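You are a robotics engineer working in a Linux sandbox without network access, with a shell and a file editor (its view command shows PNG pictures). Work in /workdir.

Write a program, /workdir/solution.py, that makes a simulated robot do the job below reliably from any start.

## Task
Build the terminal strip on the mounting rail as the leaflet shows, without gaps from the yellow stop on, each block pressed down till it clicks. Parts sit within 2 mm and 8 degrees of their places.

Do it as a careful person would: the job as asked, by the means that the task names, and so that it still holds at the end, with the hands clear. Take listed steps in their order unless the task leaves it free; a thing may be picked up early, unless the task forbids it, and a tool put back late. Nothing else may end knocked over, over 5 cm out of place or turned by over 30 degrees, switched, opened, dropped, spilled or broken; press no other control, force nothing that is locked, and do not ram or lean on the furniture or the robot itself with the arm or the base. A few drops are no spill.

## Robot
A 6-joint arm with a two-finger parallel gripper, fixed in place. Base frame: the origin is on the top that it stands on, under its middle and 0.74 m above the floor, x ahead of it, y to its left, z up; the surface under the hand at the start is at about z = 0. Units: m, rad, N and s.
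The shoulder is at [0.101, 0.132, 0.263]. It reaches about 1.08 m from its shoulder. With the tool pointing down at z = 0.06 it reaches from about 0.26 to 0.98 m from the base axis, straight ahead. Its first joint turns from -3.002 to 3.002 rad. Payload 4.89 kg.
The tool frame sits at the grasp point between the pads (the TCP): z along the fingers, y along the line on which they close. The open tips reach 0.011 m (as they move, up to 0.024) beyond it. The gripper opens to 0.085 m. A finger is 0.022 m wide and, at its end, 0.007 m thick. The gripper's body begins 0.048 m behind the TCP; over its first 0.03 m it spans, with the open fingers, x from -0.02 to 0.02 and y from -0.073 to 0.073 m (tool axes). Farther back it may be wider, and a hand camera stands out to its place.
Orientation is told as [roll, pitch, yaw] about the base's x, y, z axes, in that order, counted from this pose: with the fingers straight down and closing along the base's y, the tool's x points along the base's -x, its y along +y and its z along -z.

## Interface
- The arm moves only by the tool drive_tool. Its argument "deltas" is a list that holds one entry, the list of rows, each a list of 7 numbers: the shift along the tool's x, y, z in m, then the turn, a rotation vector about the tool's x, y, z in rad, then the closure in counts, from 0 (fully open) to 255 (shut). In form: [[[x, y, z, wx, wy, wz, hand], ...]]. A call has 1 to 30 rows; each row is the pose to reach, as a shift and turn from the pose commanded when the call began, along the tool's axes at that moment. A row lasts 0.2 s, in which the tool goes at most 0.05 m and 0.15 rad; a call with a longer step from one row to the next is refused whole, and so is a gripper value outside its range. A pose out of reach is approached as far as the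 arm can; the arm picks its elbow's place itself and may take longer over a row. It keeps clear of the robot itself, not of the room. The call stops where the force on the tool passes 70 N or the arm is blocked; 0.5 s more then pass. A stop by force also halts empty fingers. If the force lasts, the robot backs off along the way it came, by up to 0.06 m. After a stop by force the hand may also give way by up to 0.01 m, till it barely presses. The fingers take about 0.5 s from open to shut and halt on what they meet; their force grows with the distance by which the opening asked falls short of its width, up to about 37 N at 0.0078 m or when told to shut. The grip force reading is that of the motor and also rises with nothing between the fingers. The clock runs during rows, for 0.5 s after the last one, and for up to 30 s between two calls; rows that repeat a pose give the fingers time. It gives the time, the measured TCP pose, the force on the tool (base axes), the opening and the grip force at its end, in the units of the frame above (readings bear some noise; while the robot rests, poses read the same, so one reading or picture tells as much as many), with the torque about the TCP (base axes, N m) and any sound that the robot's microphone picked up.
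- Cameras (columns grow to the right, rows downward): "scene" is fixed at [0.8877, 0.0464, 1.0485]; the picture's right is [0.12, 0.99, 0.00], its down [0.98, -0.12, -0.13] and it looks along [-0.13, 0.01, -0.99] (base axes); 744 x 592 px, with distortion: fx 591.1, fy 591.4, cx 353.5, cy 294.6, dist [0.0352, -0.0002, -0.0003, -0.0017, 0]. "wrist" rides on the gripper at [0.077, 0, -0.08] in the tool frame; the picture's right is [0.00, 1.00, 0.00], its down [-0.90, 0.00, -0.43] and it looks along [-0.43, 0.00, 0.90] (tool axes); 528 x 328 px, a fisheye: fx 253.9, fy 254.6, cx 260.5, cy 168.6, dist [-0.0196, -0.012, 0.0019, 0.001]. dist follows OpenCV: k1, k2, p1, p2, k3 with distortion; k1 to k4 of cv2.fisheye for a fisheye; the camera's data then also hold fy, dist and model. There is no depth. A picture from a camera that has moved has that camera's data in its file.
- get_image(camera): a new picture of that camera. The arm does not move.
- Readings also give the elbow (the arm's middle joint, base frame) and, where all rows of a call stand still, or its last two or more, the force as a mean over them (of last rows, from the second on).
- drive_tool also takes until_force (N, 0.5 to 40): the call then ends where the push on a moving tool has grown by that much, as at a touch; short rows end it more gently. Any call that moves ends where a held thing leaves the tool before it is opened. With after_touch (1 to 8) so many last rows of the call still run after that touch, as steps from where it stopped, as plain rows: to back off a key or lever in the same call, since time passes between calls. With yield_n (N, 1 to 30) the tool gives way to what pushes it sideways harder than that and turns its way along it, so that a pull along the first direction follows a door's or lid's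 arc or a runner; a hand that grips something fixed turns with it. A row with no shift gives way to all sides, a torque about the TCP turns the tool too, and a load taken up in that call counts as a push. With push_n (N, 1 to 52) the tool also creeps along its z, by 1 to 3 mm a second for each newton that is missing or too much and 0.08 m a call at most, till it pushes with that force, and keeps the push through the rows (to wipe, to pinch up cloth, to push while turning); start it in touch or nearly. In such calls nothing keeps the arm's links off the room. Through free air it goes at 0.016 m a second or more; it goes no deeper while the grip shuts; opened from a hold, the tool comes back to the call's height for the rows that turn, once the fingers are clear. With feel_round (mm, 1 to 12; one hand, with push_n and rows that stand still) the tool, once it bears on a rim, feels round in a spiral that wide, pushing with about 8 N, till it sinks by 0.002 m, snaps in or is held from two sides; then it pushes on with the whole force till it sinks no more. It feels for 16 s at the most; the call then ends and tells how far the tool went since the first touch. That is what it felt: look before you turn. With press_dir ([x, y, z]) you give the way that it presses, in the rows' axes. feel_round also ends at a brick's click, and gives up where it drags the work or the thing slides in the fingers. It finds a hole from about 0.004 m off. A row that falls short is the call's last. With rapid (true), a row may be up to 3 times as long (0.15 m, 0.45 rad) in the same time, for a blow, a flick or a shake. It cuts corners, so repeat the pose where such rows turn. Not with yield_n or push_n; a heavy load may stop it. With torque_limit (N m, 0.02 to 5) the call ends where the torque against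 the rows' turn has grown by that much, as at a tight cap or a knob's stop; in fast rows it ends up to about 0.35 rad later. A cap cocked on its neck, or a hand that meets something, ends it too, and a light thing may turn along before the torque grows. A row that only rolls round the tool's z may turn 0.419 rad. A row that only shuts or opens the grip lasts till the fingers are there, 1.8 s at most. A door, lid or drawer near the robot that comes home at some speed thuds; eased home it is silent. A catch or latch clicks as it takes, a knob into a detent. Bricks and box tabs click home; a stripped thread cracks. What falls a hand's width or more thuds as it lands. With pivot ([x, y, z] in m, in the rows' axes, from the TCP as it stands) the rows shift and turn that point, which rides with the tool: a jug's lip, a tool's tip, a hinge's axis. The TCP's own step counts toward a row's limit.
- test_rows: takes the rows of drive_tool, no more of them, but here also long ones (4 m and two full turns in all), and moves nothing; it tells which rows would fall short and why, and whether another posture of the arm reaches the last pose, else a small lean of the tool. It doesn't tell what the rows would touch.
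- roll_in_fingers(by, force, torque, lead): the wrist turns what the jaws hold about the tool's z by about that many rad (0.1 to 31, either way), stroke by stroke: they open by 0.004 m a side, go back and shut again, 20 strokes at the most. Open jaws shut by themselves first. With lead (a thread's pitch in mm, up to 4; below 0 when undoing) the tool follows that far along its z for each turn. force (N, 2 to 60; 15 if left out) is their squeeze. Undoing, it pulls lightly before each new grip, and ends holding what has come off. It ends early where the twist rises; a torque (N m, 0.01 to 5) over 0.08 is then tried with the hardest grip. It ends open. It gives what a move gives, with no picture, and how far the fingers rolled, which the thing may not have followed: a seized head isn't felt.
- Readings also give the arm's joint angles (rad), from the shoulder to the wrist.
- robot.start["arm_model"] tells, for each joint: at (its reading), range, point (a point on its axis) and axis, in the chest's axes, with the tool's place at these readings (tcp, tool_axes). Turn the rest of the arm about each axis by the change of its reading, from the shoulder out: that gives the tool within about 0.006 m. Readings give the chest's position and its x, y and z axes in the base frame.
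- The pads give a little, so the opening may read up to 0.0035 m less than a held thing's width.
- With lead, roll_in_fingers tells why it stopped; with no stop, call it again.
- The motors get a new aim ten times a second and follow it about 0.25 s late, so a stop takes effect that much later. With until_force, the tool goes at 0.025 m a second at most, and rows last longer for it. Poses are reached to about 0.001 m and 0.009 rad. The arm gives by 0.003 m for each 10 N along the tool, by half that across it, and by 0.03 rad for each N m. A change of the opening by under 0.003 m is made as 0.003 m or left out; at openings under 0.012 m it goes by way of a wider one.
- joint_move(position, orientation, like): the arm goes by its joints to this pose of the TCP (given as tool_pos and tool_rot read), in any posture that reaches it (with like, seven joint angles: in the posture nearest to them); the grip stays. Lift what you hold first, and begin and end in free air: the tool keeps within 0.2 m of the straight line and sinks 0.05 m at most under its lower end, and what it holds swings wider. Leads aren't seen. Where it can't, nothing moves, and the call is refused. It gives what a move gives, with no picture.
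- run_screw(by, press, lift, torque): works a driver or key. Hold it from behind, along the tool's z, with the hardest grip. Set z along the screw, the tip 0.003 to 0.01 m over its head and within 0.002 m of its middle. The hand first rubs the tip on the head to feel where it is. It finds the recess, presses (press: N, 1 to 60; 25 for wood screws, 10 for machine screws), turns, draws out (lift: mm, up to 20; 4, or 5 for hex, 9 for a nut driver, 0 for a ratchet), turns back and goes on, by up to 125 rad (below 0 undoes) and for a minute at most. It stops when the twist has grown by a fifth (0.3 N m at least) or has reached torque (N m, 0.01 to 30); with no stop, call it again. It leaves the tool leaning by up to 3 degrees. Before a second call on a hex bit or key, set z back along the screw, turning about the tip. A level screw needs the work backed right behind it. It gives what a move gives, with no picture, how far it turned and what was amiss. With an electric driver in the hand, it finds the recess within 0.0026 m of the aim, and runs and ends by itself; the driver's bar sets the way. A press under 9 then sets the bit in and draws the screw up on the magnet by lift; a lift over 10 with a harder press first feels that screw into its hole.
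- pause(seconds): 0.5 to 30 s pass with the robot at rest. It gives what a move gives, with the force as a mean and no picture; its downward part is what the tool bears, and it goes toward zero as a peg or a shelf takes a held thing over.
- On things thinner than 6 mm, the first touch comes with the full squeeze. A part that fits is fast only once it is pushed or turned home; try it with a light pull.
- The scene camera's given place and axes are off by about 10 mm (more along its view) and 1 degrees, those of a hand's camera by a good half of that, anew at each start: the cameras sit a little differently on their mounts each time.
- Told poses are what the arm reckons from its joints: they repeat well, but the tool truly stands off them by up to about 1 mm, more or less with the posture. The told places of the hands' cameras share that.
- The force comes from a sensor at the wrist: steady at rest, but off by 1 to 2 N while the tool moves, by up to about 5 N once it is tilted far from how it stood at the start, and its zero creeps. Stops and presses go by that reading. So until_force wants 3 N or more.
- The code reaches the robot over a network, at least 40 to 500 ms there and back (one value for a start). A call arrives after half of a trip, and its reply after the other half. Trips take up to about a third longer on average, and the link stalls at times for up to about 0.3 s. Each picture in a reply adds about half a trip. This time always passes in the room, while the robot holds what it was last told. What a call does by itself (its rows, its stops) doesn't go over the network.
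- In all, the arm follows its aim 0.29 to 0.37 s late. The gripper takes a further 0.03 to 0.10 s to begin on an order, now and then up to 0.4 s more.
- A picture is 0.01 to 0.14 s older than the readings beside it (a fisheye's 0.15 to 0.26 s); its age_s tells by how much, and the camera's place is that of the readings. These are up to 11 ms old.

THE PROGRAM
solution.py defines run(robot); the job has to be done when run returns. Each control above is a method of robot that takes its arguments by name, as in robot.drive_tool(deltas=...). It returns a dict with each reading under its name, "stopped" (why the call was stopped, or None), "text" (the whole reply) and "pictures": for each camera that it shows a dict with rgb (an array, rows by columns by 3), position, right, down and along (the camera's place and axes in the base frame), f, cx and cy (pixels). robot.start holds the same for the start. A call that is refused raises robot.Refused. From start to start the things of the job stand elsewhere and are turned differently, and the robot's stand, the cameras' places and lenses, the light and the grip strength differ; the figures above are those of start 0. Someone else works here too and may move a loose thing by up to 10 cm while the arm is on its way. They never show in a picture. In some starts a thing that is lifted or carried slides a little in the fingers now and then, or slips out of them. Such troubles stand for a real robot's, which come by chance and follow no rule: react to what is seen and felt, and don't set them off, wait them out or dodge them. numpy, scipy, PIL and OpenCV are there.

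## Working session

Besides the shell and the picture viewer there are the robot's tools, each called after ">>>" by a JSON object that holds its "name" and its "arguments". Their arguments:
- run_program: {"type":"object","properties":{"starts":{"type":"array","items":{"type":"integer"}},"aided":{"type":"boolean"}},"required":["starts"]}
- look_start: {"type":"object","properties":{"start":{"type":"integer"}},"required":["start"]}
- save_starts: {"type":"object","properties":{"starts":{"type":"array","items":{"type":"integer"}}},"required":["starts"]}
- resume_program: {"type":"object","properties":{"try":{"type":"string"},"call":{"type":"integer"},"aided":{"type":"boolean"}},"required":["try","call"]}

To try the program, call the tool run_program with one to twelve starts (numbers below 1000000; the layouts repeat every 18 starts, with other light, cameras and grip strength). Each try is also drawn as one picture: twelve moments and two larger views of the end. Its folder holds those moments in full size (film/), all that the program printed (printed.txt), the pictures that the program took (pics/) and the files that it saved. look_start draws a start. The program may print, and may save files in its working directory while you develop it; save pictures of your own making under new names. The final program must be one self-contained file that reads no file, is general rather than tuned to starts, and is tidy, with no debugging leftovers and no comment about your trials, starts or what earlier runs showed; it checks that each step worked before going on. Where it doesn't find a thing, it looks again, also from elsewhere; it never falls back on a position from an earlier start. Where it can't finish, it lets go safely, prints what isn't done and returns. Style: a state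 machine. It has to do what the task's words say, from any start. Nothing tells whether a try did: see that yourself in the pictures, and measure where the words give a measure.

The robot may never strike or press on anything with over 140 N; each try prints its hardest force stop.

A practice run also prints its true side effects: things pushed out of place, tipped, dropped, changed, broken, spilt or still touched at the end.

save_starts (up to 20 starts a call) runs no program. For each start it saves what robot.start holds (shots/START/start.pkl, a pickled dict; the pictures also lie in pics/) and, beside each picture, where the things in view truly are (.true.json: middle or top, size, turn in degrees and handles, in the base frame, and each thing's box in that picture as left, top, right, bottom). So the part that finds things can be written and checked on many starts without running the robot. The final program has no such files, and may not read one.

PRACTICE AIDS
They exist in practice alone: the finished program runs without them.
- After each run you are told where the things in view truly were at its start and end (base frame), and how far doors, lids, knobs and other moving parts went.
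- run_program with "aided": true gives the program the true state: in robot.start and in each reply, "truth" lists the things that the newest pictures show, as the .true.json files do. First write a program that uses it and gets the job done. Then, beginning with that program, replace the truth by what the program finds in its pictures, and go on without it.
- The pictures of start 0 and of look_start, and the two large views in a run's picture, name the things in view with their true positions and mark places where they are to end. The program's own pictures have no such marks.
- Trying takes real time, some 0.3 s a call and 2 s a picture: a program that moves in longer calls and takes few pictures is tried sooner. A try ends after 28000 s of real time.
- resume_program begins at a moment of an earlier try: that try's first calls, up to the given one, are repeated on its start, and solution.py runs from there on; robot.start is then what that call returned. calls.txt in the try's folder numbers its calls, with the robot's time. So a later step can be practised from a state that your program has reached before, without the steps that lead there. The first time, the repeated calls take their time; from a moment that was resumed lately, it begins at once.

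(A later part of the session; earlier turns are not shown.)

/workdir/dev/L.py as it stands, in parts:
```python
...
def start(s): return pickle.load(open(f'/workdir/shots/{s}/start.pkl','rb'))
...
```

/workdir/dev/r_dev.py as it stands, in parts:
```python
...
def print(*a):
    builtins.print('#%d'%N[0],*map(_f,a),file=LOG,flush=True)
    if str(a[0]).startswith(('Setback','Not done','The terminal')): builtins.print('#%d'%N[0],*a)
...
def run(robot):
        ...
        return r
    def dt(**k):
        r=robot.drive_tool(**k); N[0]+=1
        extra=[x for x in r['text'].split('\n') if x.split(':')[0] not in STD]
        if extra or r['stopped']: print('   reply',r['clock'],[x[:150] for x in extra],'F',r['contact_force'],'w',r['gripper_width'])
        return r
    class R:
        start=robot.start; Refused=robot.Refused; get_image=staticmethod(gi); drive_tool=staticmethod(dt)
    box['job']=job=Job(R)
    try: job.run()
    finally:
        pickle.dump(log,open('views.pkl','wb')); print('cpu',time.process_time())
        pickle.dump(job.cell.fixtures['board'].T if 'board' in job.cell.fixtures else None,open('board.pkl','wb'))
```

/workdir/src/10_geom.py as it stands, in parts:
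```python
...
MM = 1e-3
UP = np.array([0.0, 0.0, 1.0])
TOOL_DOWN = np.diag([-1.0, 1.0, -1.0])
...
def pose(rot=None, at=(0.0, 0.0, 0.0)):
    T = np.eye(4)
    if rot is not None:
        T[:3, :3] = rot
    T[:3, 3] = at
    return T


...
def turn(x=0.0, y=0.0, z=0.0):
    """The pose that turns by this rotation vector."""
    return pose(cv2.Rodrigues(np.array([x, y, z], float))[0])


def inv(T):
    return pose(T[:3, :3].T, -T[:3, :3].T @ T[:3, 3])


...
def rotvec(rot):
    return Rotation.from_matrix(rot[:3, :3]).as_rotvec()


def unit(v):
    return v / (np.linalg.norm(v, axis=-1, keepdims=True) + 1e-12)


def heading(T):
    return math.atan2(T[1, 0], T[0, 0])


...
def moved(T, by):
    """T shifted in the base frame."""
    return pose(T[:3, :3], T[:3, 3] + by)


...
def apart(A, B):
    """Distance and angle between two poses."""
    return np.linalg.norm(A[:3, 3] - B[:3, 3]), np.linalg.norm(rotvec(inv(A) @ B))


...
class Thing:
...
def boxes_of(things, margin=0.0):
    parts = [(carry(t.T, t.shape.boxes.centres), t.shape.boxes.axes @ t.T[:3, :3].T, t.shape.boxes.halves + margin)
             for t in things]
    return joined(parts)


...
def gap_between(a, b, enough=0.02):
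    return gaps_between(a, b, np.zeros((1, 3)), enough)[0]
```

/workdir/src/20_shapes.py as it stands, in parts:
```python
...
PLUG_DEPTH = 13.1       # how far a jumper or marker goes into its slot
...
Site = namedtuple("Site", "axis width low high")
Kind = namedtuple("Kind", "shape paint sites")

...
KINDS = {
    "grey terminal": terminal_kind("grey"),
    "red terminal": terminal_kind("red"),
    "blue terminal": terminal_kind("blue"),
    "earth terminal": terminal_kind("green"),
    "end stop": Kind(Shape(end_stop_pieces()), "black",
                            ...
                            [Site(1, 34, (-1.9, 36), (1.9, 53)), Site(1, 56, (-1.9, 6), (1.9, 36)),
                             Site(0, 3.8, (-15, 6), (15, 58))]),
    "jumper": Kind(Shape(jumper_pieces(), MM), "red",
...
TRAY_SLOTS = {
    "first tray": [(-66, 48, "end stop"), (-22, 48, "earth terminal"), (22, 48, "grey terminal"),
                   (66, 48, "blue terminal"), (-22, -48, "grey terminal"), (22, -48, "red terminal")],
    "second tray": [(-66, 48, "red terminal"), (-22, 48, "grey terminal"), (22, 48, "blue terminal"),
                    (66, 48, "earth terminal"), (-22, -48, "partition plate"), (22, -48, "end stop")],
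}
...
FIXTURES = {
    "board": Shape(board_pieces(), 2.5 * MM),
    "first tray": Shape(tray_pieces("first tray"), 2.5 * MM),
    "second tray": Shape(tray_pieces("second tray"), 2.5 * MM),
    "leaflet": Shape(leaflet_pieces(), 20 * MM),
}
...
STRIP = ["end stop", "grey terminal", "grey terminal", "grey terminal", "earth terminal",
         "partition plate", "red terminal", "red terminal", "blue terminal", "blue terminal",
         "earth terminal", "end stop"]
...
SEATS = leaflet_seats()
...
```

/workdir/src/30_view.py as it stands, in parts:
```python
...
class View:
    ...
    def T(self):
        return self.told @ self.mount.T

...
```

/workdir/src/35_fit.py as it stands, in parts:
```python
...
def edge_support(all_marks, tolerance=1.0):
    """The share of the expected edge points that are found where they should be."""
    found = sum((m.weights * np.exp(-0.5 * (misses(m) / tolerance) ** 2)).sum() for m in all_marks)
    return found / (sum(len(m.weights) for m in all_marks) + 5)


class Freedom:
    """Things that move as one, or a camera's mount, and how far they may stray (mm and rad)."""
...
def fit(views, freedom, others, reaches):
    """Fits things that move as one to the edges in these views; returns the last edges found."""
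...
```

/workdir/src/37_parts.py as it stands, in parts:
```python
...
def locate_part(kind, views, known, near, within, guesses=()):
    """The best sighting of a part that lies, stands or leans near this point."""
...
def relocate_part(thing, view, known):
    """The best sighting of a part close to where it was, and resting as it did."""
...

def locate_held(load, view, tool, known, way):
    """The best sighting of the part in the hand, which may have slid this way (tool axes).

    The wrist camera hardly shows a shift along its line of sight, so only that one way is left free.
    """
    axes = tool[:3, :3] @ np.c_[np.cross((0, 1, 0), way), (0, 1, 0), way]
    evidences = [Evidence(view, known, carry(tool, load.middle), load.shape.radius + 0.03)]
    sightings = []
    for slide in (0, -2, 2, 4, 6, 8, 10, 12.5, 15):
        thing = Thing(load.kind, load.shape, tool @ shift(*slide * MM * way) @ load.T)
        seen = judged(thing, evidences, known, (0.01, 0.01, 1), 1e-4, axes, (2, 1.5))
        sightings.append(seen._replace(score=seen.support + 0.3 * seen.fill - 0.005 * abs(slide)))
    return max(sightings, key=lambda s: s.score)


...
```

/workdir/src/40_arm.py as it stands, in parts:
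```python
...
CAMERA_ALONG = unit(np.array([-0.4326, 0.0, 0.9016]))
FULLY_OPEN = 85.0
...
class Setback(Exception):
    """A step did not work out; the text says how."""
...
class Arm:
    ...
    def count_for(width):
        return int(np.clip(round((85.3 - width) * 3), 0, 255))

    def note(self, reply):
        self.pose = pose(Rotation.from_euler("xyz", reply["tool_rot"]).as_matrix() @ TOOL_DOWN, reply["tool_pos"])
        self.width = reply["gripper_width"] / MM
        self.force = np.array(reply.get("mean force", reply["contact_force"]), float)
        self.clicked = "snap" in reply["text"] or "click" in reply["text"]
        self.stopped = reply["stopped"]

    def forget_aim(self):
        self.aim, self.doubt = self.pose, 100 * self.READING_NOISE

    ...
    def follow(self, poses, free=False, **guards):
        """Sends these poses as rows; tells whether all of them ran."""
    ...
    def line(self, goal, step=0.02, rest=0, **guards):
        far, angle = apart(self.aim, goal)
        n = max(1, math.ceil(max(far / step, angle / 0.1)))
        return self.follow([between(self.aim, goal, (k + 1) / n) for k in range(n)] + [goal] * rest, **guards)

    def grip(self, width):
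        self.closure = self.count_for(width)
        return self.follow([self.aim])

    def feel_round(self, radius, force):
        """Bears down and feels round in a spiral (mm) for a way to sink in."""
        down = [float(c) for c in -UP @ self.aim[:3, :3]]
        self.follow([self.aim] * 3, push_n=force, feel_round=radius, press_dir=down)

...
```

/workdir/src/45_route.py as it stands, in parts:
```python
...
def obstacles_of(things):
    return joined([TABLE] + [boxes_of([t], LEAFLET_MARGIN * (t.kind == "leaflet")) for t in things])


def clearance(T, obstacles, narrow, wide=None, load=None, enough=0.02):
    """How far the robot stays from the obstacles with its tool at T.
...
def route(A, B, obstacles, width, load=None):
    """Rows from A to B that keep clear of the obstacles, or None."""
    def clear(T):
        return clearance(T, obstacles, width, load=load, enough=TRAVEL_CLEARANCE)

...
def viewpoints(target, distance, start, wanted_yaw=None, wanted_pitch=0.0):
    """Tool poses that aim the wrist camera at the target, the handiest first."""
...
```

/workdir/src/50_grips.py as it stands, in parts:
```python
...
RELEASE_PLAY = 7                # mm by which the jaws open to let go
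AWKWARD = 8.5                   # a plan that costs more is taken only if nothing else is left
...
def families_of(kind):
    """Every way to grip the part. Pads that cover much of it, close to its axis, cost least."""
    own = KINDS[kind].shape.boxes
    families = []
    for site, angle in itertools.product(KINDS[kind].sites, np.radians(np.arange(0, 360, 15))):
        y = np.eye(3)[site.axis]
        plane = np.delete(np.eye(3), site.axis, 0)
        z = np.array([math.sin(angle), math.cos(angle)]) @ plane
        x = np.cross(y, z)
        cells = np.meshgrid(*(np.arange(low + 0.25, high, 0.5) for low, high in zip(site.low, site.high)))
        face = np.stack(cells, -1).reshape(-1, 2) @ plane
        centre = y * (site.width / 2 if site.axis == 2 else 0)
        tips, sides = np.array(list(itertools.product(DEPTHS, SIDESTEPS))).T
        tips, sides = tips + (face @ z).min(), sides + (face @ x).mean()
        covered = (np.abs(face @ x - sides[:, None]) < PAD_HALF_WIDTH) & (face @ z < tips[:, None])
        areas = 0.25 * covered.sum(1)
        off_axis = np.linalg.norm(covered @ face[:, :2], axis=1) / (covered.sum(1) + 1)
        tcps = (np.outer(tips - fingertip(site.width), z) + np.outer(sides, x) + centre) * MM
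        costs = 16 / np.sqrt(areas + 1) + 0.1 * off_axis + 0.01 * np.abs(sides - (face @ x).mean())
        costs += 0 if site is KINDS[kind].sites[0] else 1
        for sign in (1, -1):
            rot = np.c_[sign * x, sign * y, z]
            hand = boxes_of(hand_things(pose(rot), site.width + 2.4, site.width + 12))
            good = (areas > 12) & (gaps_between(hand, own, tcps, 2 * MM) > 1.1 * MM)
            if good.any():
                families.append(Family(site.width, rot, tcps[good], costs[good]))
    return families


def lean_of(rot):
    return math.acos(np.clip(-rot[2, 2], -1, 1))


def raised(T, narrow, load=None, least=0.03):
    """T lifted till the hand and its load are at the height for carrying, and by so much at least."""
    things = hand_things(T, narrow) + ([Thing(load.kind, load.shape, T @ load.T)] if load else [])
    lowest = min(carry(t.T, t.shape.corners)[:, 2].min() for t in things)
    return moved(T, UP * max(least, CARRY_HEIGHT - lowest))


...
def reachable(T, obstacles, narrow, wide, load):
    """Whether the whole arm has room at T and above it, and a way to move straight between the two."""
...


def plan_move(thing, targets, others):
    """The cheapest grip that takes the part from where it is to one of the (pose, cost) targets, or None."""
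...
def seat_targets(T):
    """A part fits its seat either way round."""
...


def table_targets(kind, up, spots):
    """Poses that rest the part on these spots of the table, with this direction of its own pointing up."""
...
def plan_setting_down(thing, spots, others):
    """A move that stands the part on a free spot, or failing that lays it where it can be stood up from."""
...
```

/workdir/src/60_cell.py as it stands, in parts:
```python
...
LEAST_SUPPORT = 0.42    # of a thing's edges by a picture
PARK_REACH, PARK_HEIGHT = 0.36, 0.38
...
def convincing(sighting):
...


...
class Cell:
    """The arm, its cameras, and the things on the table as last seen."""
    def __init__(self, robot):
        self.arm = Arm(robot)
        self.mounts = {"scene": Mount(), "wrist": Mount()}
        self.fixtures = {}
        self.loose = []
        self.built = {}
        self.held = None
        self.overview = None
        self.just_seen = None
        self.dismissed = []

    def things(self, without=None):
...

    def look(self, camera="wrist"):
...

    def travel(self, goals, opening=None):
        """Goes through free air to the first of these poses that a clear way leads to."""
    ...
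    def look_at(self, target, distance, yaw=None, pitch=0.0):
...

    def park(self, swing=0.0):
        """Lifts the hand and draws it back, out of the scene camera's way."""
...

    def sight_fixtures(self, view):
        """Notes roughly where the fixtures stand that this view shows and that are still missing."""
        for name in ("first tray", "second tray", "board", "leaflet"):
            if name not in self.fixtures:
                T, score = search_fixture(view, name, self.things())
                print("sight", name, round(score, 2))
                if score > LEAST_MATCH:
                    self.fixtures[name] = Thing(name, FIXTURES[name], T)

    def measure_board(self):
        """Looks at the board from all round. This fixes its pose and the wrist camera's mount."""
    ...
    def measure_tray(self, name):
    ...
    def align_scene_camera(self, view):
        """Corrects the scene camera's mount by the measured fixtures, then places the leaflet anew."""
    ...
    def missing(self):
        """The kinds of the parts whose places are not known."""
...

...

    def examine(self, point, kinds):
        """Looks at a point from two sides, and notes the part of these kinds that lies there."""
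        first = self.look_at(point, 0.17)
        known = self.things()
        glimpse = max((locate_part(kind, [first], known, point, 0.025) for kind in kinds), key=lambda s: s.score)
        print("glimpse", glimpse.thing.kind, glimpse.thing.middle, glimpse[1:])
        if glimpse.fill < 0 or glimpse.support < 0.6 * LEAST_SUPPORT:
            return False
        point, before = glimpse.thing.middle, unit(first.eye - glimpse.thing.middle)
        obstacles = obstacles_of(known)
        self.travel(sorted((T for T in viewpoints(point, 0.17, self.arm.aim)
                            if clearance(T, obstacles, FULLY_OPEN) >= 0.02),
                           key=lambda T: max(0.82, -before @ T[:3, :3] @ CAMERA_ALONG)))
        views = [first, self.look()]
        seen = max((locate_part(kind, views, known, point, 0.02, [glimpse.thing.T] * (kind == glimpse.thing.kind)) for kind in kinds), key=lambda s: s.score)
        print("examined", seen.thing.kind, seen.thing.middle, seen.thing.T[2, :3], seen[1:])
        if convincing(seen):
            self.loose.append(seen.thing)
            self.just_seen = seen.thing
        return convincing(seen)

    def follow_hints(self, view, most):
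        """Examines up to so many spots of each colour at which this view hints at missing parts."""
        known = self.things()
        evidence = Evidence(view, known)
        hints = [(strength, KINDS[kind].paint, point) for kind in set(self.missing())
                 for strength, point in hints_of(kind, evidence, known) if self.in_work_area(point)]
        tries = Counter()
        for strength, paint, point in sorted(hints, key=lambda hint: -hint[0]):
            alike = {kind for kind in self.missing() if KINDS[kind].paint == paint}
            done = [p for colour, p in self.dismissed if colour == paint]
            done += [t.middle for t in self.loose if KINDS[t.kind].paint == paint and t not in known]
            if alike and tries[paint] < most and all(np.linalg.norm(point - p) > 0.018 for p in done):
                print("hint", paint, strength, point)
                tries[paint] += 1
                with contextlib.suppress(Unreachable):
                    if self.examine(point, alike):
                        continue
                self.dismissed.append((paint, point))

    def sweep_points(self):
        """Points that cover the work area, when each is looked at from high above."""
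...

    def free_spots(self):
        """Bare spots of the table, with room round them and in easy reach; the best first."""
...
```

View /workdir/v/a.png

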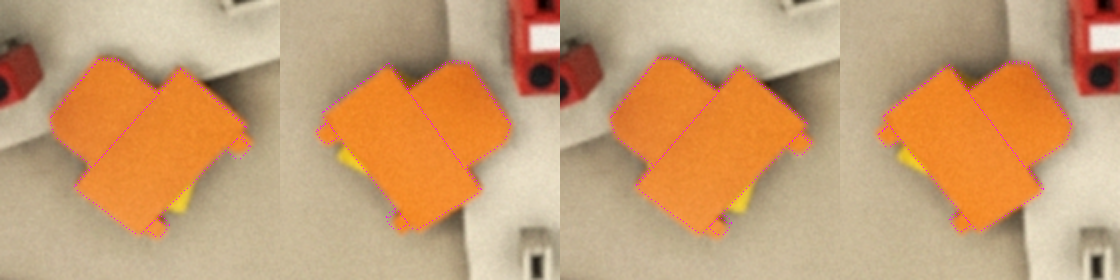

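```bash
cd /workdir; python - <<'EOF'
p='src/37_parts.py'; s=open(p).read()
s=s.replace('''def locate_held(''','''def gainsays(view, thing, known):
    """Whether the view should show the part's edges, and does not."""
    marks = fit([view], Freedom([Thing(thing.kind, thing.shape, thing.T)], (1, 1, 0.1), 0.005), known, (2, 1.5))
    return len(marks[0].weights) > 15 and edge_support(marks) < 0.3


def locate_held(''')
open(p,'w').write(s)

p='src/60_cell.py'; s=open(p).read()
a=s.index("    def examine("); b=s.index("    def follow_hints")
s=s[:a]+'''    def doubted(self, view, point):
        """The loose parts near the point that the view does not show where they were."""
        return [t for t in self.loose if np.linalg.norm(t.middle - point) < 0.09
                and gainsays(view, t, self.things(without=t))]

    def examine(self, point, kinds):
        """Looks at a point from two sides, and notes the part of these kinds that lies there."""
        first = self.look_at(point, 0.17)
        doubted = self.doubted(first, point)
        known = [t for t in self.things() if t not in doubted]
        glimpse = max((locate_part(kind, [first], known, point, 0.025) for kind in kinds), key=lambda s: s.score)
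        print("glimpse", glimpse.thing.kind, glimpse.thing.middle, glimpse[1:], [t.kind for t in doubted])
        if glimpse.fill < 0 or glimpse.support < 0.4 * LEAST_SUPPORT:
            return False
        point, before = glimpse.thing.middle, unit(first.eye - glimpse.thing.middle)
        obstacles = obstacles_of(self.things())
        self.travel(sorted((T for T in viewpoints(point, 0.17, self.arm.aim)
                            if clearance(T, obstacles, FULLY_OPEN) >= 0.02),
                           key=lambda T: max(0.82, -before @ T[:3, :3] @ CAMERA_ALONG)))
        views = [first, self.look()]
        seen = max((locate_part(kind, views, known, point, 0.02, [glimpse.thing.T] * (kind == glimpse.thing.kind))
                    for kind in kinds), key=lambda s: s.score)
        print("examined", seen.thing.kind, seen.thing.middle, seen.thing.T[2, :3], seen[1:])
        if not convincing(seen):
            return False
        self.loose.append(seen.thing)
        self.just_seen = seen.thing
        for part in doubted:
            if gap_between(boxes_of([part]), boxes_of([seen.thing])) < -2.5 * MM \\
                    or all(gainsays(view, part, self.things(without=part)) for view in views):
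                self.loose.remove(part)
        return True

'''+s[b:]
s=s.replace('''        self.fixtures = {}
''','''        self.fixtures = {}
        self.measured = set()
''')
s=s.replace('''    def sight_fixtures(self, view):''','''    def survey(self, bearing):
        """A view from the hand, held high over the table in this direction."""
        self.travel([turn(0, 0, bearing) @ pose(turn(0, -0.44)[:3, :3] @ TOOL_DOWN, (reach, 0, PARK_HEIGHT))
                     for reach in (0.6, 0.5)], FULLY_OPEN)
        return self.look()

    def sight_fixtures(self, view):''')
open(p,'w').write(s)

p='src/50_grips.py'; s=open(p).read()
s=s.replace("(areas > 12)","(areas > 7)")
s+='''

def resting_place(load, width, spots, others):
    """A pose on a free spot in which the part can be stood as it is held, or None."""
    obstacles = obstacles_of(others)
    return next((T for T, _ in table_targets(load.kind, UP, spots)
                 if reachable(T @ inv(load.T), obstacles, width, width + RELEASE_PLAY, load)), None)
'''
open(p,'w').write(s)

p='src/40_arm.py'; s=open(p).read()
s=s.replace('''    def grip(self, width):''','''    def touch(self, goal, force=4.0):
        """Creeps towards the goal till something is met."""
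        self.line(goal, step=0.0015, until_force=force)

    def grip(self, width):''')
open(p,'w').write(s)
EOF
cat > src/70_job.py <<'EOF'
# ---------------------------------------------------------- the state machine

GUARD = 7.0             # N; a push that ends an approach
HARDEST_PUSH = 32.0     # N, for clicking a block in
SIDE_GAP = 4 * MM       # a block comes down this far from its neighbour
UNSEEN_SLIDE = 8 * MM   # a part may have slid this far in the fingers since it was last looked at
MOST_SETBACKS = 20      # with no part added to the strip in between
MOST_TRIES = 3          # to fit a part with one and the same grip


class Job:
    """Each state is a method that does one step, checks it, and returns the next state."""

    def __init__(self, robot):
        self.cell = Cell(robot)
        self.arm = self.cell.arm
        self.plan = None
        self.lost_at = None     # where a missing part was last known to be
        self.searched = False   # since the last setback
        self.searches = 0
        self.setbacks = 0
        self.tries = 0

    def run(self):
        state = self.sight
        while state:
            print("STATE", state.__name__)
            try:
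                state = state()
            except Setback as setback:
                print(f"Setback: {setback}")
                self.setbacks += 1
                self.searched = False
                state = self.recover if self.setbacks <= MOST_SETBACKS else self.give_up

    @property
    def seat(self):
        """The number of the first seat that is still empty."""
        return min(set(range(len(SEATS))) - set(self.cell.built), default=None)

    def seated(self, index):
        """The part as it is to sit in this seat."""
        kind = SEATS[index].kind
        return Thing(kind, KINDS[kind].shape, self.cell.fixtures["board"].T @ SEATS[index].T)

    def at_hand(self):
        """The known loose parts that fit the next seat."""
        return [t for t in self.cell.loose if t.kind == SEATS[self.seat].kind]

    # Finding things

    def sight(self):
        """Finds the board, the trays and the leaflet roughly."""
        cell = self.cell
        for swing in (0.0, 0.9, -1.8):
            cell.park(swing)
            cell.overview = cell.look("scene")
            cell.sight_fixtures(cell.overview)
            if len(cell.fixtures) == len(FIXTURES):
                return self.measure
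        for bearing in (0.0, 0.5, 1.0, -0.5, -1.0):
            cell.sight_fixtures(cell.survey(bearing))
            if len(cell.fixtures) == len(FIXTURES):
                return self.measure
        raise Setback("cannot find the " + ", ".join(sorted(set(FIXTURES) - set(cell.fixtures))))

    def measure(self):
        """Measures the board and the trays from close by, then looks for the small parts."""
        cell = self.cell
        if "board" not in cell.measured:
            cell.measure_board()
            cell.measured.add("board")
        for name in TRAY_SLOTS:
            if name not in cell.measured:
                cell.measure_tray(name)
                cell.measured.add(name)
        cell.align_scene_camera(cell.overview)
        cell.measured.add("leaflet")
        cell.follow_hints(cell.overview, 5)
        return self.choose

    def search(self):
        """Looks for missing parts: where one was lost, then with the scene camera, then all over the table."""
        cell = self.cell
        cell.dismissed.clear()
        if self.lost_at is not None:
            point, self.lost_at = self.lost_at, None
            view = cell.look_at(point, 0.25)
            if self.plug_shows(self.seat, view):
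                return self.note_seated
            cell.follow_hints(view, 2)
        if cell.missing():
            cell.park((0.0, 0.7, -0.7)[self.searches % 3])
            self.searches += 1
            cell.overview = cell.look("scene")
            cell.follow_hints(cell.overview, 4)
        for point in cell.sweep_points():
            if not self.at_hand():
                with contextlib.suppress(Unreachable):
                    cell.follow_hints(cell.look_at(point, 0.32, 2.4 * self.searches), 1)
        if not self.at_hand():
            raise Setback(f"cannot find the {SEATS[self.seat].kind}")
        self.searched = True
        return self.choose

    def lose(self, part, why):
        """Forgets where the part is, and returns the setback."""
        if part is self.cell.held:
            self.cell.held, self.lost_at = None, carry(self.arm.pose, part.middle) * (1, 1, 0) + 0.03 * UP
        else:
            self.cell.loose.remove(part)
            self.lost_at = part.middle
        return Setback(why)

    # Deciding what to move

    def plan_for(self, part, ignored=None):
        """The plan that brings the part to the next seat, or else to where it can be taken well; or None."""
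        others = [t for t in self.cell.things(without=part) if t is not ignored]
        direct = None
        if part in self.at_hand() and all(t is part for t in self.in_the_way()):
            direct = plan_move(part, seat_targets(self.seated(self.seat).T), others)
        if direct and (direct.cost < AWKWARD or not KINDS[part.kind].stands):
            return direct
        aside = plan_setting_down(part, self.cell.free_spots(), others)
        return aside._replace(cost=aside.cost + AWKWARD) if aside else direct

    def in_the_way(self):
        """Loose parts that lie where the strip is still to grow."""
        to_come = boxes_of([self.seated(k) for k in range(len(SEATS)) if k not in self.cell.built])
        return [t for t in self.cell.loose if gap_between(boxes_of([t]), to_come) < 0.015]

    def blockers(self, part):
        """The loose neighbours, of which any one keeps the hand from this part."""
        near = [t for t in self.cell.loose if t is not part and np.linalg.norm(t.middle - part.middle) < 0.09]
        return [t for t in near if self.plan_for(part, ignored=t)]

    def choose(self):
        if len(self.cell.measured) < len(FIXTURES):
            return self.sight
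        if self.seat is None:
            return self.check_strip
        if not self.at_hand() or (self.cell.missing() and not self.searched):
            return self.search
        parts = self.in_the_way() or self.at_hand()
        plans = list(filter(None, map(self.plan_for, parts))) \
            or list(filter(None, map(self.plan_for, self.blockers(parts[0]))))
        if not plans:
            raise self.lose(parts[0], f"there is no way to take the {parts[0].kind}")
        self.plan = min(plans, key=lambda plan: plan.cost)
        return self.pick if self.plan.thing is self.cell.just_seen else self.inspect

    def inspect(self):
        """A last look at the part from close by, since it may have been moved."""
        cell, part = self.cell, self.plan.thing
        tool = part.T @ inv(self.plan.hold)
        view = cell.look_at(part.middle, 0.17, heading(tool @ pose(TOOL_DOWN)))
        seen = relocate_part(part, view, cell.things(without=part))
        print("inspect", part.kind, (seen.thing.middle - part.middle) / MM, apart(seen.thing.T, part.T)[1], seen[1:])
        if not convincing(seen) or np.linalg.norm(seen.thing.middle - part.middle) > 4 * MM:
            raise self.lose(part, f"the {part.kind} is not where it was")
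        part.T = seen.thing.T
        self.plan = self.plan_for(part) or self.plan
        return self.pick

    # Moving it

    def holds(self):
        return -4 < self.arm.width - self.plan.width < 2.5 and self.arm.width > 1

    def check_grip(self):
        if not self.holds():
            raise self.lose(self.cell.held, f"the {self.cell.held.kind} is not between the jaws")

    def pick(self):
        cell, arm, plan = self.cell, self.arm, self.plan
        part, load = plan.thing, Thing(plan.thing.kind, plan.thing.shape, plan.hold)
        tool = part.T @ inv(plan.hold)
        print("plan", part.kind, plan.width, inv(plan.hold)[:3, 3] / MM, lean_of(tool[:3, :3]), lean_of((plan.target @ inv(plan.hold))[:3, :3]), plan.cost, plan.target[:3, 3], plan.target[2, 2])
        cell.travel([raised(tool, plan.opening)], plan.opening)
        if not arm.line(tool, step=0.005, rest=1, until_force=GUARD):
            raise self.lose(part, f"the hand met something on its way down to the {part.kind}")
        x, _, z = (inv(arm.pose) @ part.T)[:3, 3]
        arm.grip(0)
        print("gripped", arm.width, arm.force - arm.idle_force)
        cell.loose.remove(part)
        cell.held, self.tries = Thing(part.kind, part.shape, pose(plan.hold[:3, :3], (x, plan.hold[1, 3], z))), 0
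        self.check_grip()
        lifted = arm.line(moved(tool, 0.02 * UP), step=0.007) and arm.line(raised(tool, plan.width, load))
        self.check_grip()
        if not lifted:
            raise Setback(f"the {part.kind} does not come free")
        return self.carry

    def bound_for_seat(self):
        return apart(self.plan.target, self.seated(self.seat).T)[0] < MM

    def tool_at_target(self):
        return self.plan.target @ inv(self.cell.held.T)

    def carry(self):
        """Brings the part over its place, and looks how far it has slid in the fingers."""
        cell, arm, held = self.cell, self.arm, self.cell.held
        self.tries += 1
        cell.travel([raised(self.tool_at_target(), self.plan.width, held)])
        self.check_grip()
        downs = [held.T[:3, :3] @ -T[2, :3] for T in (self.plan.thing.T, self.plan.target)]
        seen = locate_held(held, cell.look(), arm.pose, cell.things(), unit(sum(downs) * (1, 0, 1)))
        now = inv(arm.pose) @ seen.thing.T
        print("held", held.kind, (carry(now, held.shape.middle) - held.middle) / MM, seen[1:])
        if seen.support > 0.3 and apart(now, held.T)[0] > 2.5 * MM:
            held.T = now
        if not self.bound_for_seat():
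            return self.set_down
        return self.plug_in if SEATS[self.seat].hosts else self.click_in

    def lower(self, T):
        arrived = self.arm.line(T, step=0.005, until_force=GUARD)
        self.check_grip()
        if not arrived:
            raise Setback(f"the {self.cell.held.kind} met something on its way down")

    def sink(self, tool):
        """Lowers the part till it touches; tells how far above this pose the tool is then."""
        self.arm.touch(moved(tool, -4 * MM * UP))
        self.check_grip()
        print("sunk", self.arm.force - self.arm.idle_force, (self.arm.pose[:3, 3] - tool[:3, 3]) / MM, self.arm.clicked)
        return self.arm.pose[2, 3] - tool[2, 3]

    def click_in(self):
        """Lowers a block beside its neighbour, closes the gap, and presses till it clicks."""
        cell, arm, held = self.cell, self.arm, self.cell.held
        along = cell.fixtures["board"].T[:3, 0]
        tool = moved(self.tool_at_target(), (0.3, 1.2, -0.6)[(self.tries - 1) % 3] * MM * along)
        for height, gap in ((0.05, SIDE_GAP), (0.014, SIDE_GAP), (0.014, 0)):
            self.lower(moved(tool, height * UP + gap * along))
        touched = moved(tool, self.sink(tool) * UP)
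        for depth in (4, 6.5, 9, 11.5, 14):
            if arm.clicked or arm.bearing() > HARDEST_PUSH or not arm.line(moved(touched, -depth * MM * UP), step=0.003):
                break
            print("push", depth, arm.force - arm.idle_force, (arm.pose[:3, 3] - tool[:3, 3]) / MM, arm.clicked)
        if not arm.clicked:
            raise Setback(f"the {held.kind} did not click")
        return self.release

    def plug_in(self):
        """Lowers a jumper or marker into its slot, feeling round for it if need be."""
        arm, tool = self.arm, self.tool_at_target()
        self.lower(moved(tool, PLUG_DEPTH * MM * UP + UNSEEN_SLIDE * UP))
        height = self.sink(tool)
        if height > UNSEEN_SLIDE:
            arm.feel_round(2 + self.tries, GUARD)
            print("felt", arm.force - arm.idle_force, (arm.pose[:3, 3] - tool[:3, 3]) / MM)
            tool[:2, 3] = arm.pose[:2, 3]
            height = self.sink(tool)
        if height > UNSEEN_SLIDE:
            raise Setback(f"the {self.cell.held.kind} does not go into its slot")
        arm.line(moved(tool, (height - 3 * MM) * UP), step=0.002)
        print("pressed", arm.force - arm.idle_force, (arm.pose[:3, 3] - tool[:3, 3]) / MM)
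        return self.release

    def set_down(self):
        tool = self.tool_at_target()
        self.arm.line(moved(tool, UNSEEN_SLIDE * UP), step=0.005, until_force=GUARD)
        self.sink(tool)
        return self.release

    def let_go(self):
        """Stops pressing, opens the jaws a little and draws back."""
        arm = self.arm
        if arm.bearing() > 3:
            arm.line(arm.pose, step=0.004)
        arm.grip(max(arm.width, self.plan.width) + RELEASE_PLAY)
        self.cell.held = None
        arm.line(moved(arm.aim, 0.02 * UP), step=0.007)
        arm.line(raised(arm.aim, arm.width), free=True)

    def release(self):
        held = self.cell.held
        self.let_go()
        if not self.bound_for_seat():
            self.cell.loose.append(Thing(held.kind, held.shape, self.plan.target))
            self.setbacks += 1
            return self.choose if self.setbacks <= MOST_SETBACKS else self.give_up
        return self.check_plug if SEATS[self.seat].hosts else self.note_seated

    # Checking

    def plug_shows(self, index, view):
        """Whether this is the seat of a jumper or marker, and the view shows one in it."""
        if not SEATS[index].hosts:
            return False
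        plug = self.seated(index)
        seen = relocate_part(plug, view, self.cell.things(without=self.cell.built.get(index)))
        far, angle = apart(seen.thing.T, plug.T)
        print("plug", index, (seen.thing.middle - plug.middle) / MM, angle, seen[1:])
        return convincing(seen) and far < 2 * MM and angle < math.radians(8)

    def plug_sits(self, index):
        """Looks at a jumper or marker from one side and, if in doubt, from others."""
        plug, yaw = self.seated(index), heading(self.cell.fixtures["board"].T)
        return any(self.plug_shows(index, self.cell.look_at(plug.middle, 0.19, yaw + facing * math.pi))
                   for facing in (0.25, -0.75, 0.75))

    def check_plug(self):
        if not self.plug_sits(self.seat):
            self.lost_at = self.seated(self.seat).middle
            raise Setback(f"the {SEATS[self.seat].kind} is not in its slot")
        return self.note_seated

    def note_seated(self):
        self.cell.built[self.seat], self.setbacks = self.seated(self.seat), 0
        return self.choose

    def check_strip(self):
        """The blocks are locked, but the jumpers and markers could have been knocked out."""
        cell, board = self.cell, self.cell.fixtures["board"]
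        view = cell.look_at(self.seated(len(STRIP)).middle, 0.21, heading(board.T) + 0.5 * math.pi)
        for index in range(len(STRIP), len(SEATS)):
            if not self.plug_shows(index, view) and not self.plug_sits(index):
                self.lost_at = cell.built.pop(index).middle
                raise Setback(f"the {SEATS[index].kind} has left its slot")
        return self.finish

    # Setbacks and ends

    def recover(self):
        """Gets the hand back into free air. A part that will not go in is put aside, to be taken anew."""
        cell, arm = self.cell, self.arm
        if cell.held:
            with contextlib.suppress(Setback):
                self.check_grip()
        if not cell.held and arm.closure == 255:
            arm.grip(max(arm.width, self.plan.width) + RELEASE_PLAY)
        arm.line(raised(arm.aim, arm.width, cell.held, least=0), step=0.01, free=True)
        if not cell.held:
            return self.choose
        if self.tries >= MOST_TRIES:
            self.aim_aside()
        return self.carry

    def aim_aside(self):
        cell = self.cell
        target = resting_place(cell.held, self.plan.width, cell.free_spots(), cell.things())
        if target is not None:
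            self.plan = self.plan._replace(target=target)

    def give_up(self):
        """Puts down what is in the hand, draws back, and tells what is left to do."""
        cell, arm = self.cell, self.arm
        with contextlib.suppress(Setback):
            arm.line(raised(arm.aim, arm.width, cell.held, least=0), step=0.01, free=True)
            if cell.held:
                self.aim_aside()
                cell.travel([raised(self.tool_at_target(), self.plan.width, cell.held)])
                self.set_down()
        with contextlib.suppress(Setback):
            if cell.held:
                arm.touch(moved(arm.aim, -0.1 * UP))
                self.let_go()
            cell.park()
        left = [seat.kind for k, seat in enumerate(SEATS) if k not in cell.built]
        print("Not done. Still to be fitted: " + (", ".join(left) or "nothing, but the last check failed") + ".")

    def finish(self):
        with contextlib.suppress(Setback):
            self.cell.park()
        print("The terminal strip is built.")


def run(robot):
    Job(robot).run()
EOF
python - <<'EOF'
p='/workdir/src/20_shapes.py'; s=open(p).read()
s=s.replace('Kind = namedtuple("Kind", "shape paint sites")','Kind = namedtuple("Kind", "shape paint sites stands", defaults=[True])')
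s=s.replace("Site(0, 3.8, (-15, 6), (15, 58))]),","Site(0, 3.8, (-15, 6), (15, 58))], stands=False),")
open(p,'w').write(s)
p='/workdir/dev/r_dev.py'; s=open(p).read()
s=s.replace("box['job']=job=Job(R)","box['job']=job=globals().get('TestJob',Job)(R)")
open(p,'w').write(s)
EOF
cat > dev/r_drop.py <<'EOF'


class TestJob(Job):
    """drops each chosen part once, somewhere on its way"""
    def __init__(self, robot):
        super().__init__(robot)
        self.rng=np.random.default_rng(int(abs(robot.start['pictures']['scene']['position'][0])*1e6)+DROPSEED)
        self.todo=set(self.rng.choice(16,NDROP,replace=False))
    def carry(self):
        cell,arm=self.cell,self.arm
        if self.seat in self.todo and self.bound_for_seat():
            self.todo.remove(self.seat)
            goal=raised(self.tool_at_target(), self.plan.width, cell.held)
            rows=route(arm.aim,goal,obstacles_of(cell.things()),arm.width,cell.held)
            k=self.rng.integers(0,len(rows))
            rows=rows[:k+3]; n=min(k,28)
            if k>n: arm.follow(rows[:k-n]); rows=rows[k-n:]
            steps=[inv(arm.aim)@T for T in rows[:30]]
            r=[[*map(float,s[:3,3]),*map(float,rotvec(s)),255 if j<n else arm.count_for(self.plan.width+20)] for j,s in enumerate(steps)]
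            r+=r[-1:]*(len(r)<30)
            r[-1][6]=arm.count_for(self.plan.width+20)
            arm.note(arm.robot.drive_tool(deltas=[r])); arm.forget_aim(); arm.grip(0)
            print('DROPPED',cell.held.kind,arm.pose[:3,3])
            self.check_grip()
        return super().carry()
NDROP=6; DROPSEED=0
EOF
./build.sh dev/r_dev.py dev/r_drop.py
```

```text
2073 solution.py
```

>>> {"name": "run_program", "arguments": {"starts": [1,6,7,12], "aided": true}}

```text
start 1: the program ran to its end; ended at 1295 s after 653 calls; force stops 0; side effects: none; picture: runs/020_start1/film.png
truly, at the start (base frame, m): jumper bridge middle [0.755, 0.691, 0.011], turned 35.0 degrees; white group marker middle [0.643, 0.452, 0.015], turned -167.0 degrees; jumper bridge middle [0.416, 0.248, 0.014], turned -36.0 degrees; yellow group marker middle [0.482, 0.301, 0.013], turned 135.0 degrees; end stop middle [0.705, 0.661, 0.03], turned -134.0 degrees; grey terminal middle [0.644, 0.598, 0.033], turned -134.0 degrees; grey terminal middle [0.605, 0.696, 0.033], turned -134.0 degrees; grey terminal middle [0.363, 0.161, 0.033], turned -157.0 degrees; earth terminal middle [0.674, 0.63, 0.033], turned -134.0 degrees; partition plate middle [0.326, 0.249, 0.037], turned -157.0 degrees; red terminal middle [0.574, 0.664, 0.033], turned -134.0 degrees; red terminal middle [0.404, 0.178, 0.033], turned -157.0 degrees; blue terminal middle [0.613, 0.566, 0.033], turned -134.0 degrees; blue terminal middle [0.323, 0.144, 0.033], turned -157.0 degrees; earth terminal middle [0.282, 0.127, 0.033], turned -157.0 degrees; end stop middle [0.286, 0.232, 0.03], turned -157.0 degrees
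truly, at the end (base frame, m): jumper bridge middle [0.498, 0.371, 0.072], turned 45.0 degrees; white group marker middle [0.565, 0.437, 0.067], turned -135.0 degrees; jumper bridge middle [0.515, 0.388, 0.072], turned -135.0 degrees; yellow group marker middle [0.477, 0.349, 0.067], turned 45.0 degrees; end stop middle [0.477, 0.349, 0.044], turned -135.0 degrees; grey terminal middle [0.556, 0.429, 0.046], turned -135.0 degrees; grey terminal middle [0.548, 0.421, 0.046], turned -135.0 degrees; grey terminal middle [0.539, 0.412, 0.046], turned -135.0 degrees; earth terminal middle [0.484, 0.357, 0.046], turned 45.0 degrees; partition plate middle [0.525, 0.397, 0.051], turned -135.0 degrees; red terminal middle [0.519, 0.392, 0.046], turned -135.0 degrees; red terminal middle [0.51, 0.383, 0.046], turned -135.0 degrees; blue terminal middle [0.493, 0.366, 0.046], turned 45.0 degrees; blue terminal middle [0.502, 0.374, 0.046], turned -134.0 degrees; earth terminal middle [0.531, 0.403, 0.046], turned 45.0 degrees; end stop middle [0.564, 0.437, 0.044], turned -135.0 degrees
#145 Setback: the earth terminal is not between the jaws
#172 Setback: the earth terminal did not click
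#236 Setback: the red terminal is not between the jaws
#263 Setback: the red terminal is not between the jaws
#287 Setback: the red terminal did not click
#310 Setback: the blue terminal is not between the jaws
#374 Setback: the blue terminal is not between the jaws
#452 Setback: the earth terminal is not between the jaws
#553 Setback: the jumper is not between the jaws
#627 Setback: the yellow marker is not where it was
#653 The terminal strip is built.

start 6: the program ran to its end; ended at 1233 s after 614 calls; force stops 0; side effects: none; picture: runs/020_start6/film.png
truly, at the start (base frame, m): jumper bridge middle [0.544, -0.271, 0.014], turned -47.0 degrees; white group marker middle [0.417, -0.107, 0.015], turned 155.0 degrees; jumper bridge middle [0.651, -0.309, 0.014], turned -34.0 degrees; yellow group marker middle [0.78, -0.15, 0.015], turned -60.0 degrees; end stop middle [0.601, 0.114, 0.03], turned -61.0 degrees; grey terminal middle [0.643, 0.037, 0.033], turned -61.0 degrees; grey terminal middle [0.538, 0.029, 0.033], turned -61.0 degrees; grey terminal middle [0.87, -0.289, 0.033], turned -54.0 degrees; earth terminal middle [0.622, 0.075, 0.033], turned -61.0 degrees; partition plate middle [0.793, -0.345, 0.037], turned -54.0 degrees; red terminal middle [0.559, -0.009, 0.033], turned -61.0 degrees; red terminal middle [0.844, -0.253, 0.033], turned -54.0 degrees; blue terminal middle [0.665, -0.002, 0.033], turned -61.0 degrees; blue terminal middle [0.896, -0.324, 0.033], turned -54.0 degrees; earth terminal middle [0.922, -0.36, 0.033], turned -54.0 degrees; end stop middle [0.819, -0.381, 0.03], turned -54.0 degrees
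truly, at the end (base frame, m): jumper bridge middle [0.544, -0.271, 0.014], turned -47.0 degrees; white group marker middle [0.417, -0.107, 0.015], turned 155.0 degrees; jumper bridge middle [0.651, -0.309, 0.014], turned -34.0 degrees; yellow group marker middle [0.78, -0.15, 0.015], turned -60.0 degrees; end stop middle [0.624, -0.143, 0.044], turned -45.0 degrees; grey terminal middle [0.632, -0.15, 0.046], turned -45.0 degrees; grey terminal middle [0.64, -0.159, 0.046], turned -45.0 degrees; grey terminal middle [0.649, -0.168, 0.046], turned -44.0 degrees; earth terminal middle [0.657, -0.176, 0.046], turned -45.0 degrees; partition plate middle [0.663, -0.182, 0.051], turned -45.0 degrees; red terminal middle [0.669, -0.188, 0.046], turned -45.0 degrees; red terminal middle [0.678, -0.197, 0.046], turned -45.0 degrees; blue terminal middle [0.695, -0.214, 0.046], turned 135.0 degrees; blue terminal middle [0.686, -0.205, 0.046], turned -45.0 degrees; earth terminal middle [0.847, -0.383, 0.031], turned -57.0 degrees; end stop middle [0.817, -0.379, 0.03], turned -54.0 degrees
#150 Setback: the partition plate is not between the jaws
#225 Setback: the blue terminal is not between the jaws
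#311 Setback: the earth terminal is not between the jaws
#319 Setback: there is no way to take the earth terminal
#326 Setback: there is no way to take the earth terminal
#333 Setback: there is no way to take the earth terminal
#340 Setback: there is no way to take the earth terminal
#377 Setback: cannot find the earth terminal
#384 Setback: there is no way to take the earth terminal
#399 Setback: there is no way to take the earth terminal
#418 Setback: there is no way to take the earth terminal
#433 Setback: there is no way to take the earth terminal
#448 Setback: there is no way to take the earth terminal
#463 Setback: there is no way to take the earth terminal
#482 Setback: there is no way to take the earth terminal
#501 Setback: there is no way to take the earth terminal
#516 Setback: there is no way to take the earth terminal
#531 Setback: there is no way to take the earth terminal
#544 Setback: there is no way to take the earth terminal
#559 Setback: there is no way to take the earth terminal
#578 Setback: there is no way to take the earth terminal
#597 Setback: there is no way to take the earth terminal
#612 Setback: there is no way to take the earth terminal
#614 Not done. Still to be fitted: earth terminal, end stop, jumper, jumper, white marker, yellow marker.

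start 7: the program ran to its end; ended at 1087 s after 538 calls; force stops 0; side effects: none; picture: runs/020_start7/film.png
truly, at the start (base frame, m): jumper bridge middle [0.197, -0.419, 0.014], turned 38.0 degrees; white group marker middle [0.62, -0.49, 0.015], turned 80.0 degrees; jumper bridge middle [0.826, -0.556, 0.014], turned 7.0 degrees; yellow group marker middle [0.925, -0.322, 0.015], turned -156.0 degrees; end stop middle [0.252, -0.448, 0.03], turned 8.0 degrees; grey terminal middle [0.339, -0.435, 0.033], turned 8.0 degrees; grey terminal middle [0.309, -0.537, 0.033], turned 8.0 degrees; grey terminal middle [0.777, -0.354, 0.033], turned -8.0 degrees; earth terminal middle [0.295, -0.442, 0.033], turned 8.0 degrees; partition plate middle [0.764, -0.449, 0.037], turned -8.0 degrees; red terminal middle [0.353, -0.53, 0.033], turned 8.0 degrees; red terminal middle [0.734, -0.348, 0.033], turned -8.0 degrees; blue terminal middle [0.382, -0.429, 0.033], turned 8.0 degrees; blue terminal middle [0.821, -0.36, 0.033], turned -8.0 degrees; earth terminal middle [0.865, -0.366, 0.033], turned -8.0 degrees; end stop middle [0.808, -0.455, 0.03], turned -8.0 degrees
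truly, at the end (base frame, m): jumper bridge middle [0.16, -0.446, 0.014], turned -143.0 degrees; white group marker middle [0.62, -0.49, 0.015], turned 80.0 degrees; jumper bridge middle [0.562, -0.41, 0.072], turned 0.0 degrees; yellow group marker middle [0.925, -0.322, 0.015], turned -156.0 degrees; end stop middle [0.616, -0.41, 0.044], turned -180.0 degrees; grey terminal middle [0.528, -0.41, 0.046], turned 180.0 degrees; grey terminal middle [0.503, -0.41, 0.046], turned 0.0 degrees; grey terminal middle [0.515, -0.41, 0.046], turned 1.0 degrees; earth terminal middle [0.54, -0.41, 0.046], turned 0.0 degrees; partition plate middle [0.548, -0.41, 0.051], turned 0.0 degrees; red terminal middle [0.556, -0.41, 0.046], turned -1.0 degrees; red terminal middle [0.568, -0.41, 0.046], turned 0.0 degrees; blue terminal middle [0.593, -0.41, 0.046], turned -180.0 degrees; blue terminal middle [0.58, -0.41, 0.046], turned 0.0 degrees; earth terminal middle [0.605, -0.41, 0.046], turned 0.0 degrees; end stop middle [0.492, -0.41, 0.044], turned 0.0 degrees
#51 Setback: the end stop is not between the jaws
#88 Setback: the grey terminal is not between the jaws
#185 Setback: the partition plate is not between the jaws
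#259 Setback: the blue terminal is not between the jaws
#369 Setback: the jumper is not between the jaws
#396 Setback: there is no way to take the jumper
#403 Setback: there is no way to take the jumper
#410 Setback: there is no way to take the jumper
#417 Setback: there is no way to take the jumper
#424 Setback: there is no way to take the jumper
#431 Setback: there is no way to take the jumper
#438 Setback: there is no way to take the jumper
#445 Setback: there is no way to take the jumper
#452 Setback: there is no way to take the jumper
#459 Setback: there is no way to take the jumper
#466 Setback: there is no way to take the jumper
#473 Setback: there is no way to take the jumper
#480 Setback: there is no way to take the jumper
#487 Setback: there is no way to take the jumper
#494 Setback: there is no way to take the jumper
#501 Setback: there is no way to take the jumper
#508 Setback: there is no way to take the jumper
#515 Setback: there is no way to take the jumper
#522 Setback: there is no way to take the jumper
#529 Setback: there is no way to take the jumper
#536 Setback: there is no way to take the jumper
#538 Not done. Still to be fitted: jumper, white marker, yellow marker.

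start 12: the program ran to its end; ended at 1230 s after 610 calls; force stops 0; side effects: none; picture: runs/020_start12/film.png
truly, at the start (base frame, m): jumper bridge middle [0.496, -0.352, 0.004], turned -139.0 degrees; white group marker middle [0.573, -0.458, 0.015], turned -170.0 degrees; jumper bridge middle [1.036, -0.228, 0.014], turned 20.0 degrees; yellow group marker middle [0.541, -0.282, 0.013], turned 26.0 degrees; end stop middle [0.3, -0.284, 0.03], turned -5.0 degrees; grey terminal middle [0.387, -0.291, 0.033], turned -5.0 degrees; grey terminal middle [0.336, -0.383, 0.033], turned -5.0 degrees; grey terminal middle [0.872, -0.172, 0.033], turned 3.0 degrees; earth terminal middle [0.344, -0.288, 0.033], turned -5.0 degrees; partition plate middle [0.877, -0.267, 0.037], turned 3.0 degrees; red terminal middle [0.38, -0.387, 0.033], turned -5.0 degrees; red terminal middle [0.828, -0.174, 0.033], turned 3.0 degrees; blue terminal middle [0.431, -0.295, 0.033], turned -5.0 degrees; blue terminal middle [0.916, -0.169, 0.033], turned 3.0 degrees; earth terminal middle [0.96, -0.167, 0.033], turned 3.0 degrees; end stop middle [0.921, -0.265, 0.03], turned 3.0 degrees
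truly, at the end (base frame, m): jumper bridge middle [0.686, -0.31, 0.072], turned 0.0 degrees; white group marker middle [0.592, -0.31, 0.067], turned 179.0 degrees; jumper bridge middle [0.662, -0.31, 0.072], turned 0.0 degrees; yellow group marker middle [0.716, -0.31, 0.067], turned -179.0 degrees; end stop middle [0.716, -0.31, 0.044], turned 0.0 degrees; grey terminal middle [0.603, -0.31, 0.046], turned 1.0 degrees; grey terminal middle [0.627, -0.31, 0.046], turned -180.0 degrees; grey terminal middle [0.615, -0.31, 0.046], turned 0.0 degrees; earth terminal middle [0.64, -0.31, 0.046], turned 0.0 degrees; partition plate middle [0.648, -0.31, 0.051], turned 0.0 degrees; red terminal middle [0.656, -0.31, 0.046], turned 0.0 degrees; red terminal middle [0.668, -0.31, 0.046], turned 0.0 degrees; blue terminal middle [0.68, -0.31, 0.046], turned 0.0 degrees; blue terminal middle [0.693, -0.31, 0.046], turned 0.0 degrees; earth terminal middle [0.705, -0.31, 0.046], turned 0.0 degrees; end stop middle [0.592, -0.31, 0.044], turned 0.0 degrees
#51 Setback: the end stop is not between the jaws
#108 Setback: the grey terminal is not between the jaws
#158 Setback: the grey terminal is not between the jaws
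#174 Setback: the move was stopped: stopped in row 7: the held thing left the tool; the commanded pose is now the measured one
#188 Setback: the move was stopped: stopped in row 19: the held thing left the tool; the commanded pose is now the measured one
#234 Setback: the earth terminal is not between the jaws
#269 Setback: the partition plate is not between the jaws
#324 Setback: the red terminal is not between the jaws
#339 Setback: the move was stopped: stopped in row 9: the held thing left the tool; the commanded pose is now the measured one
#395 Setback: the blue terminal is not between the jaws
#610 The terminal strip is built.
```

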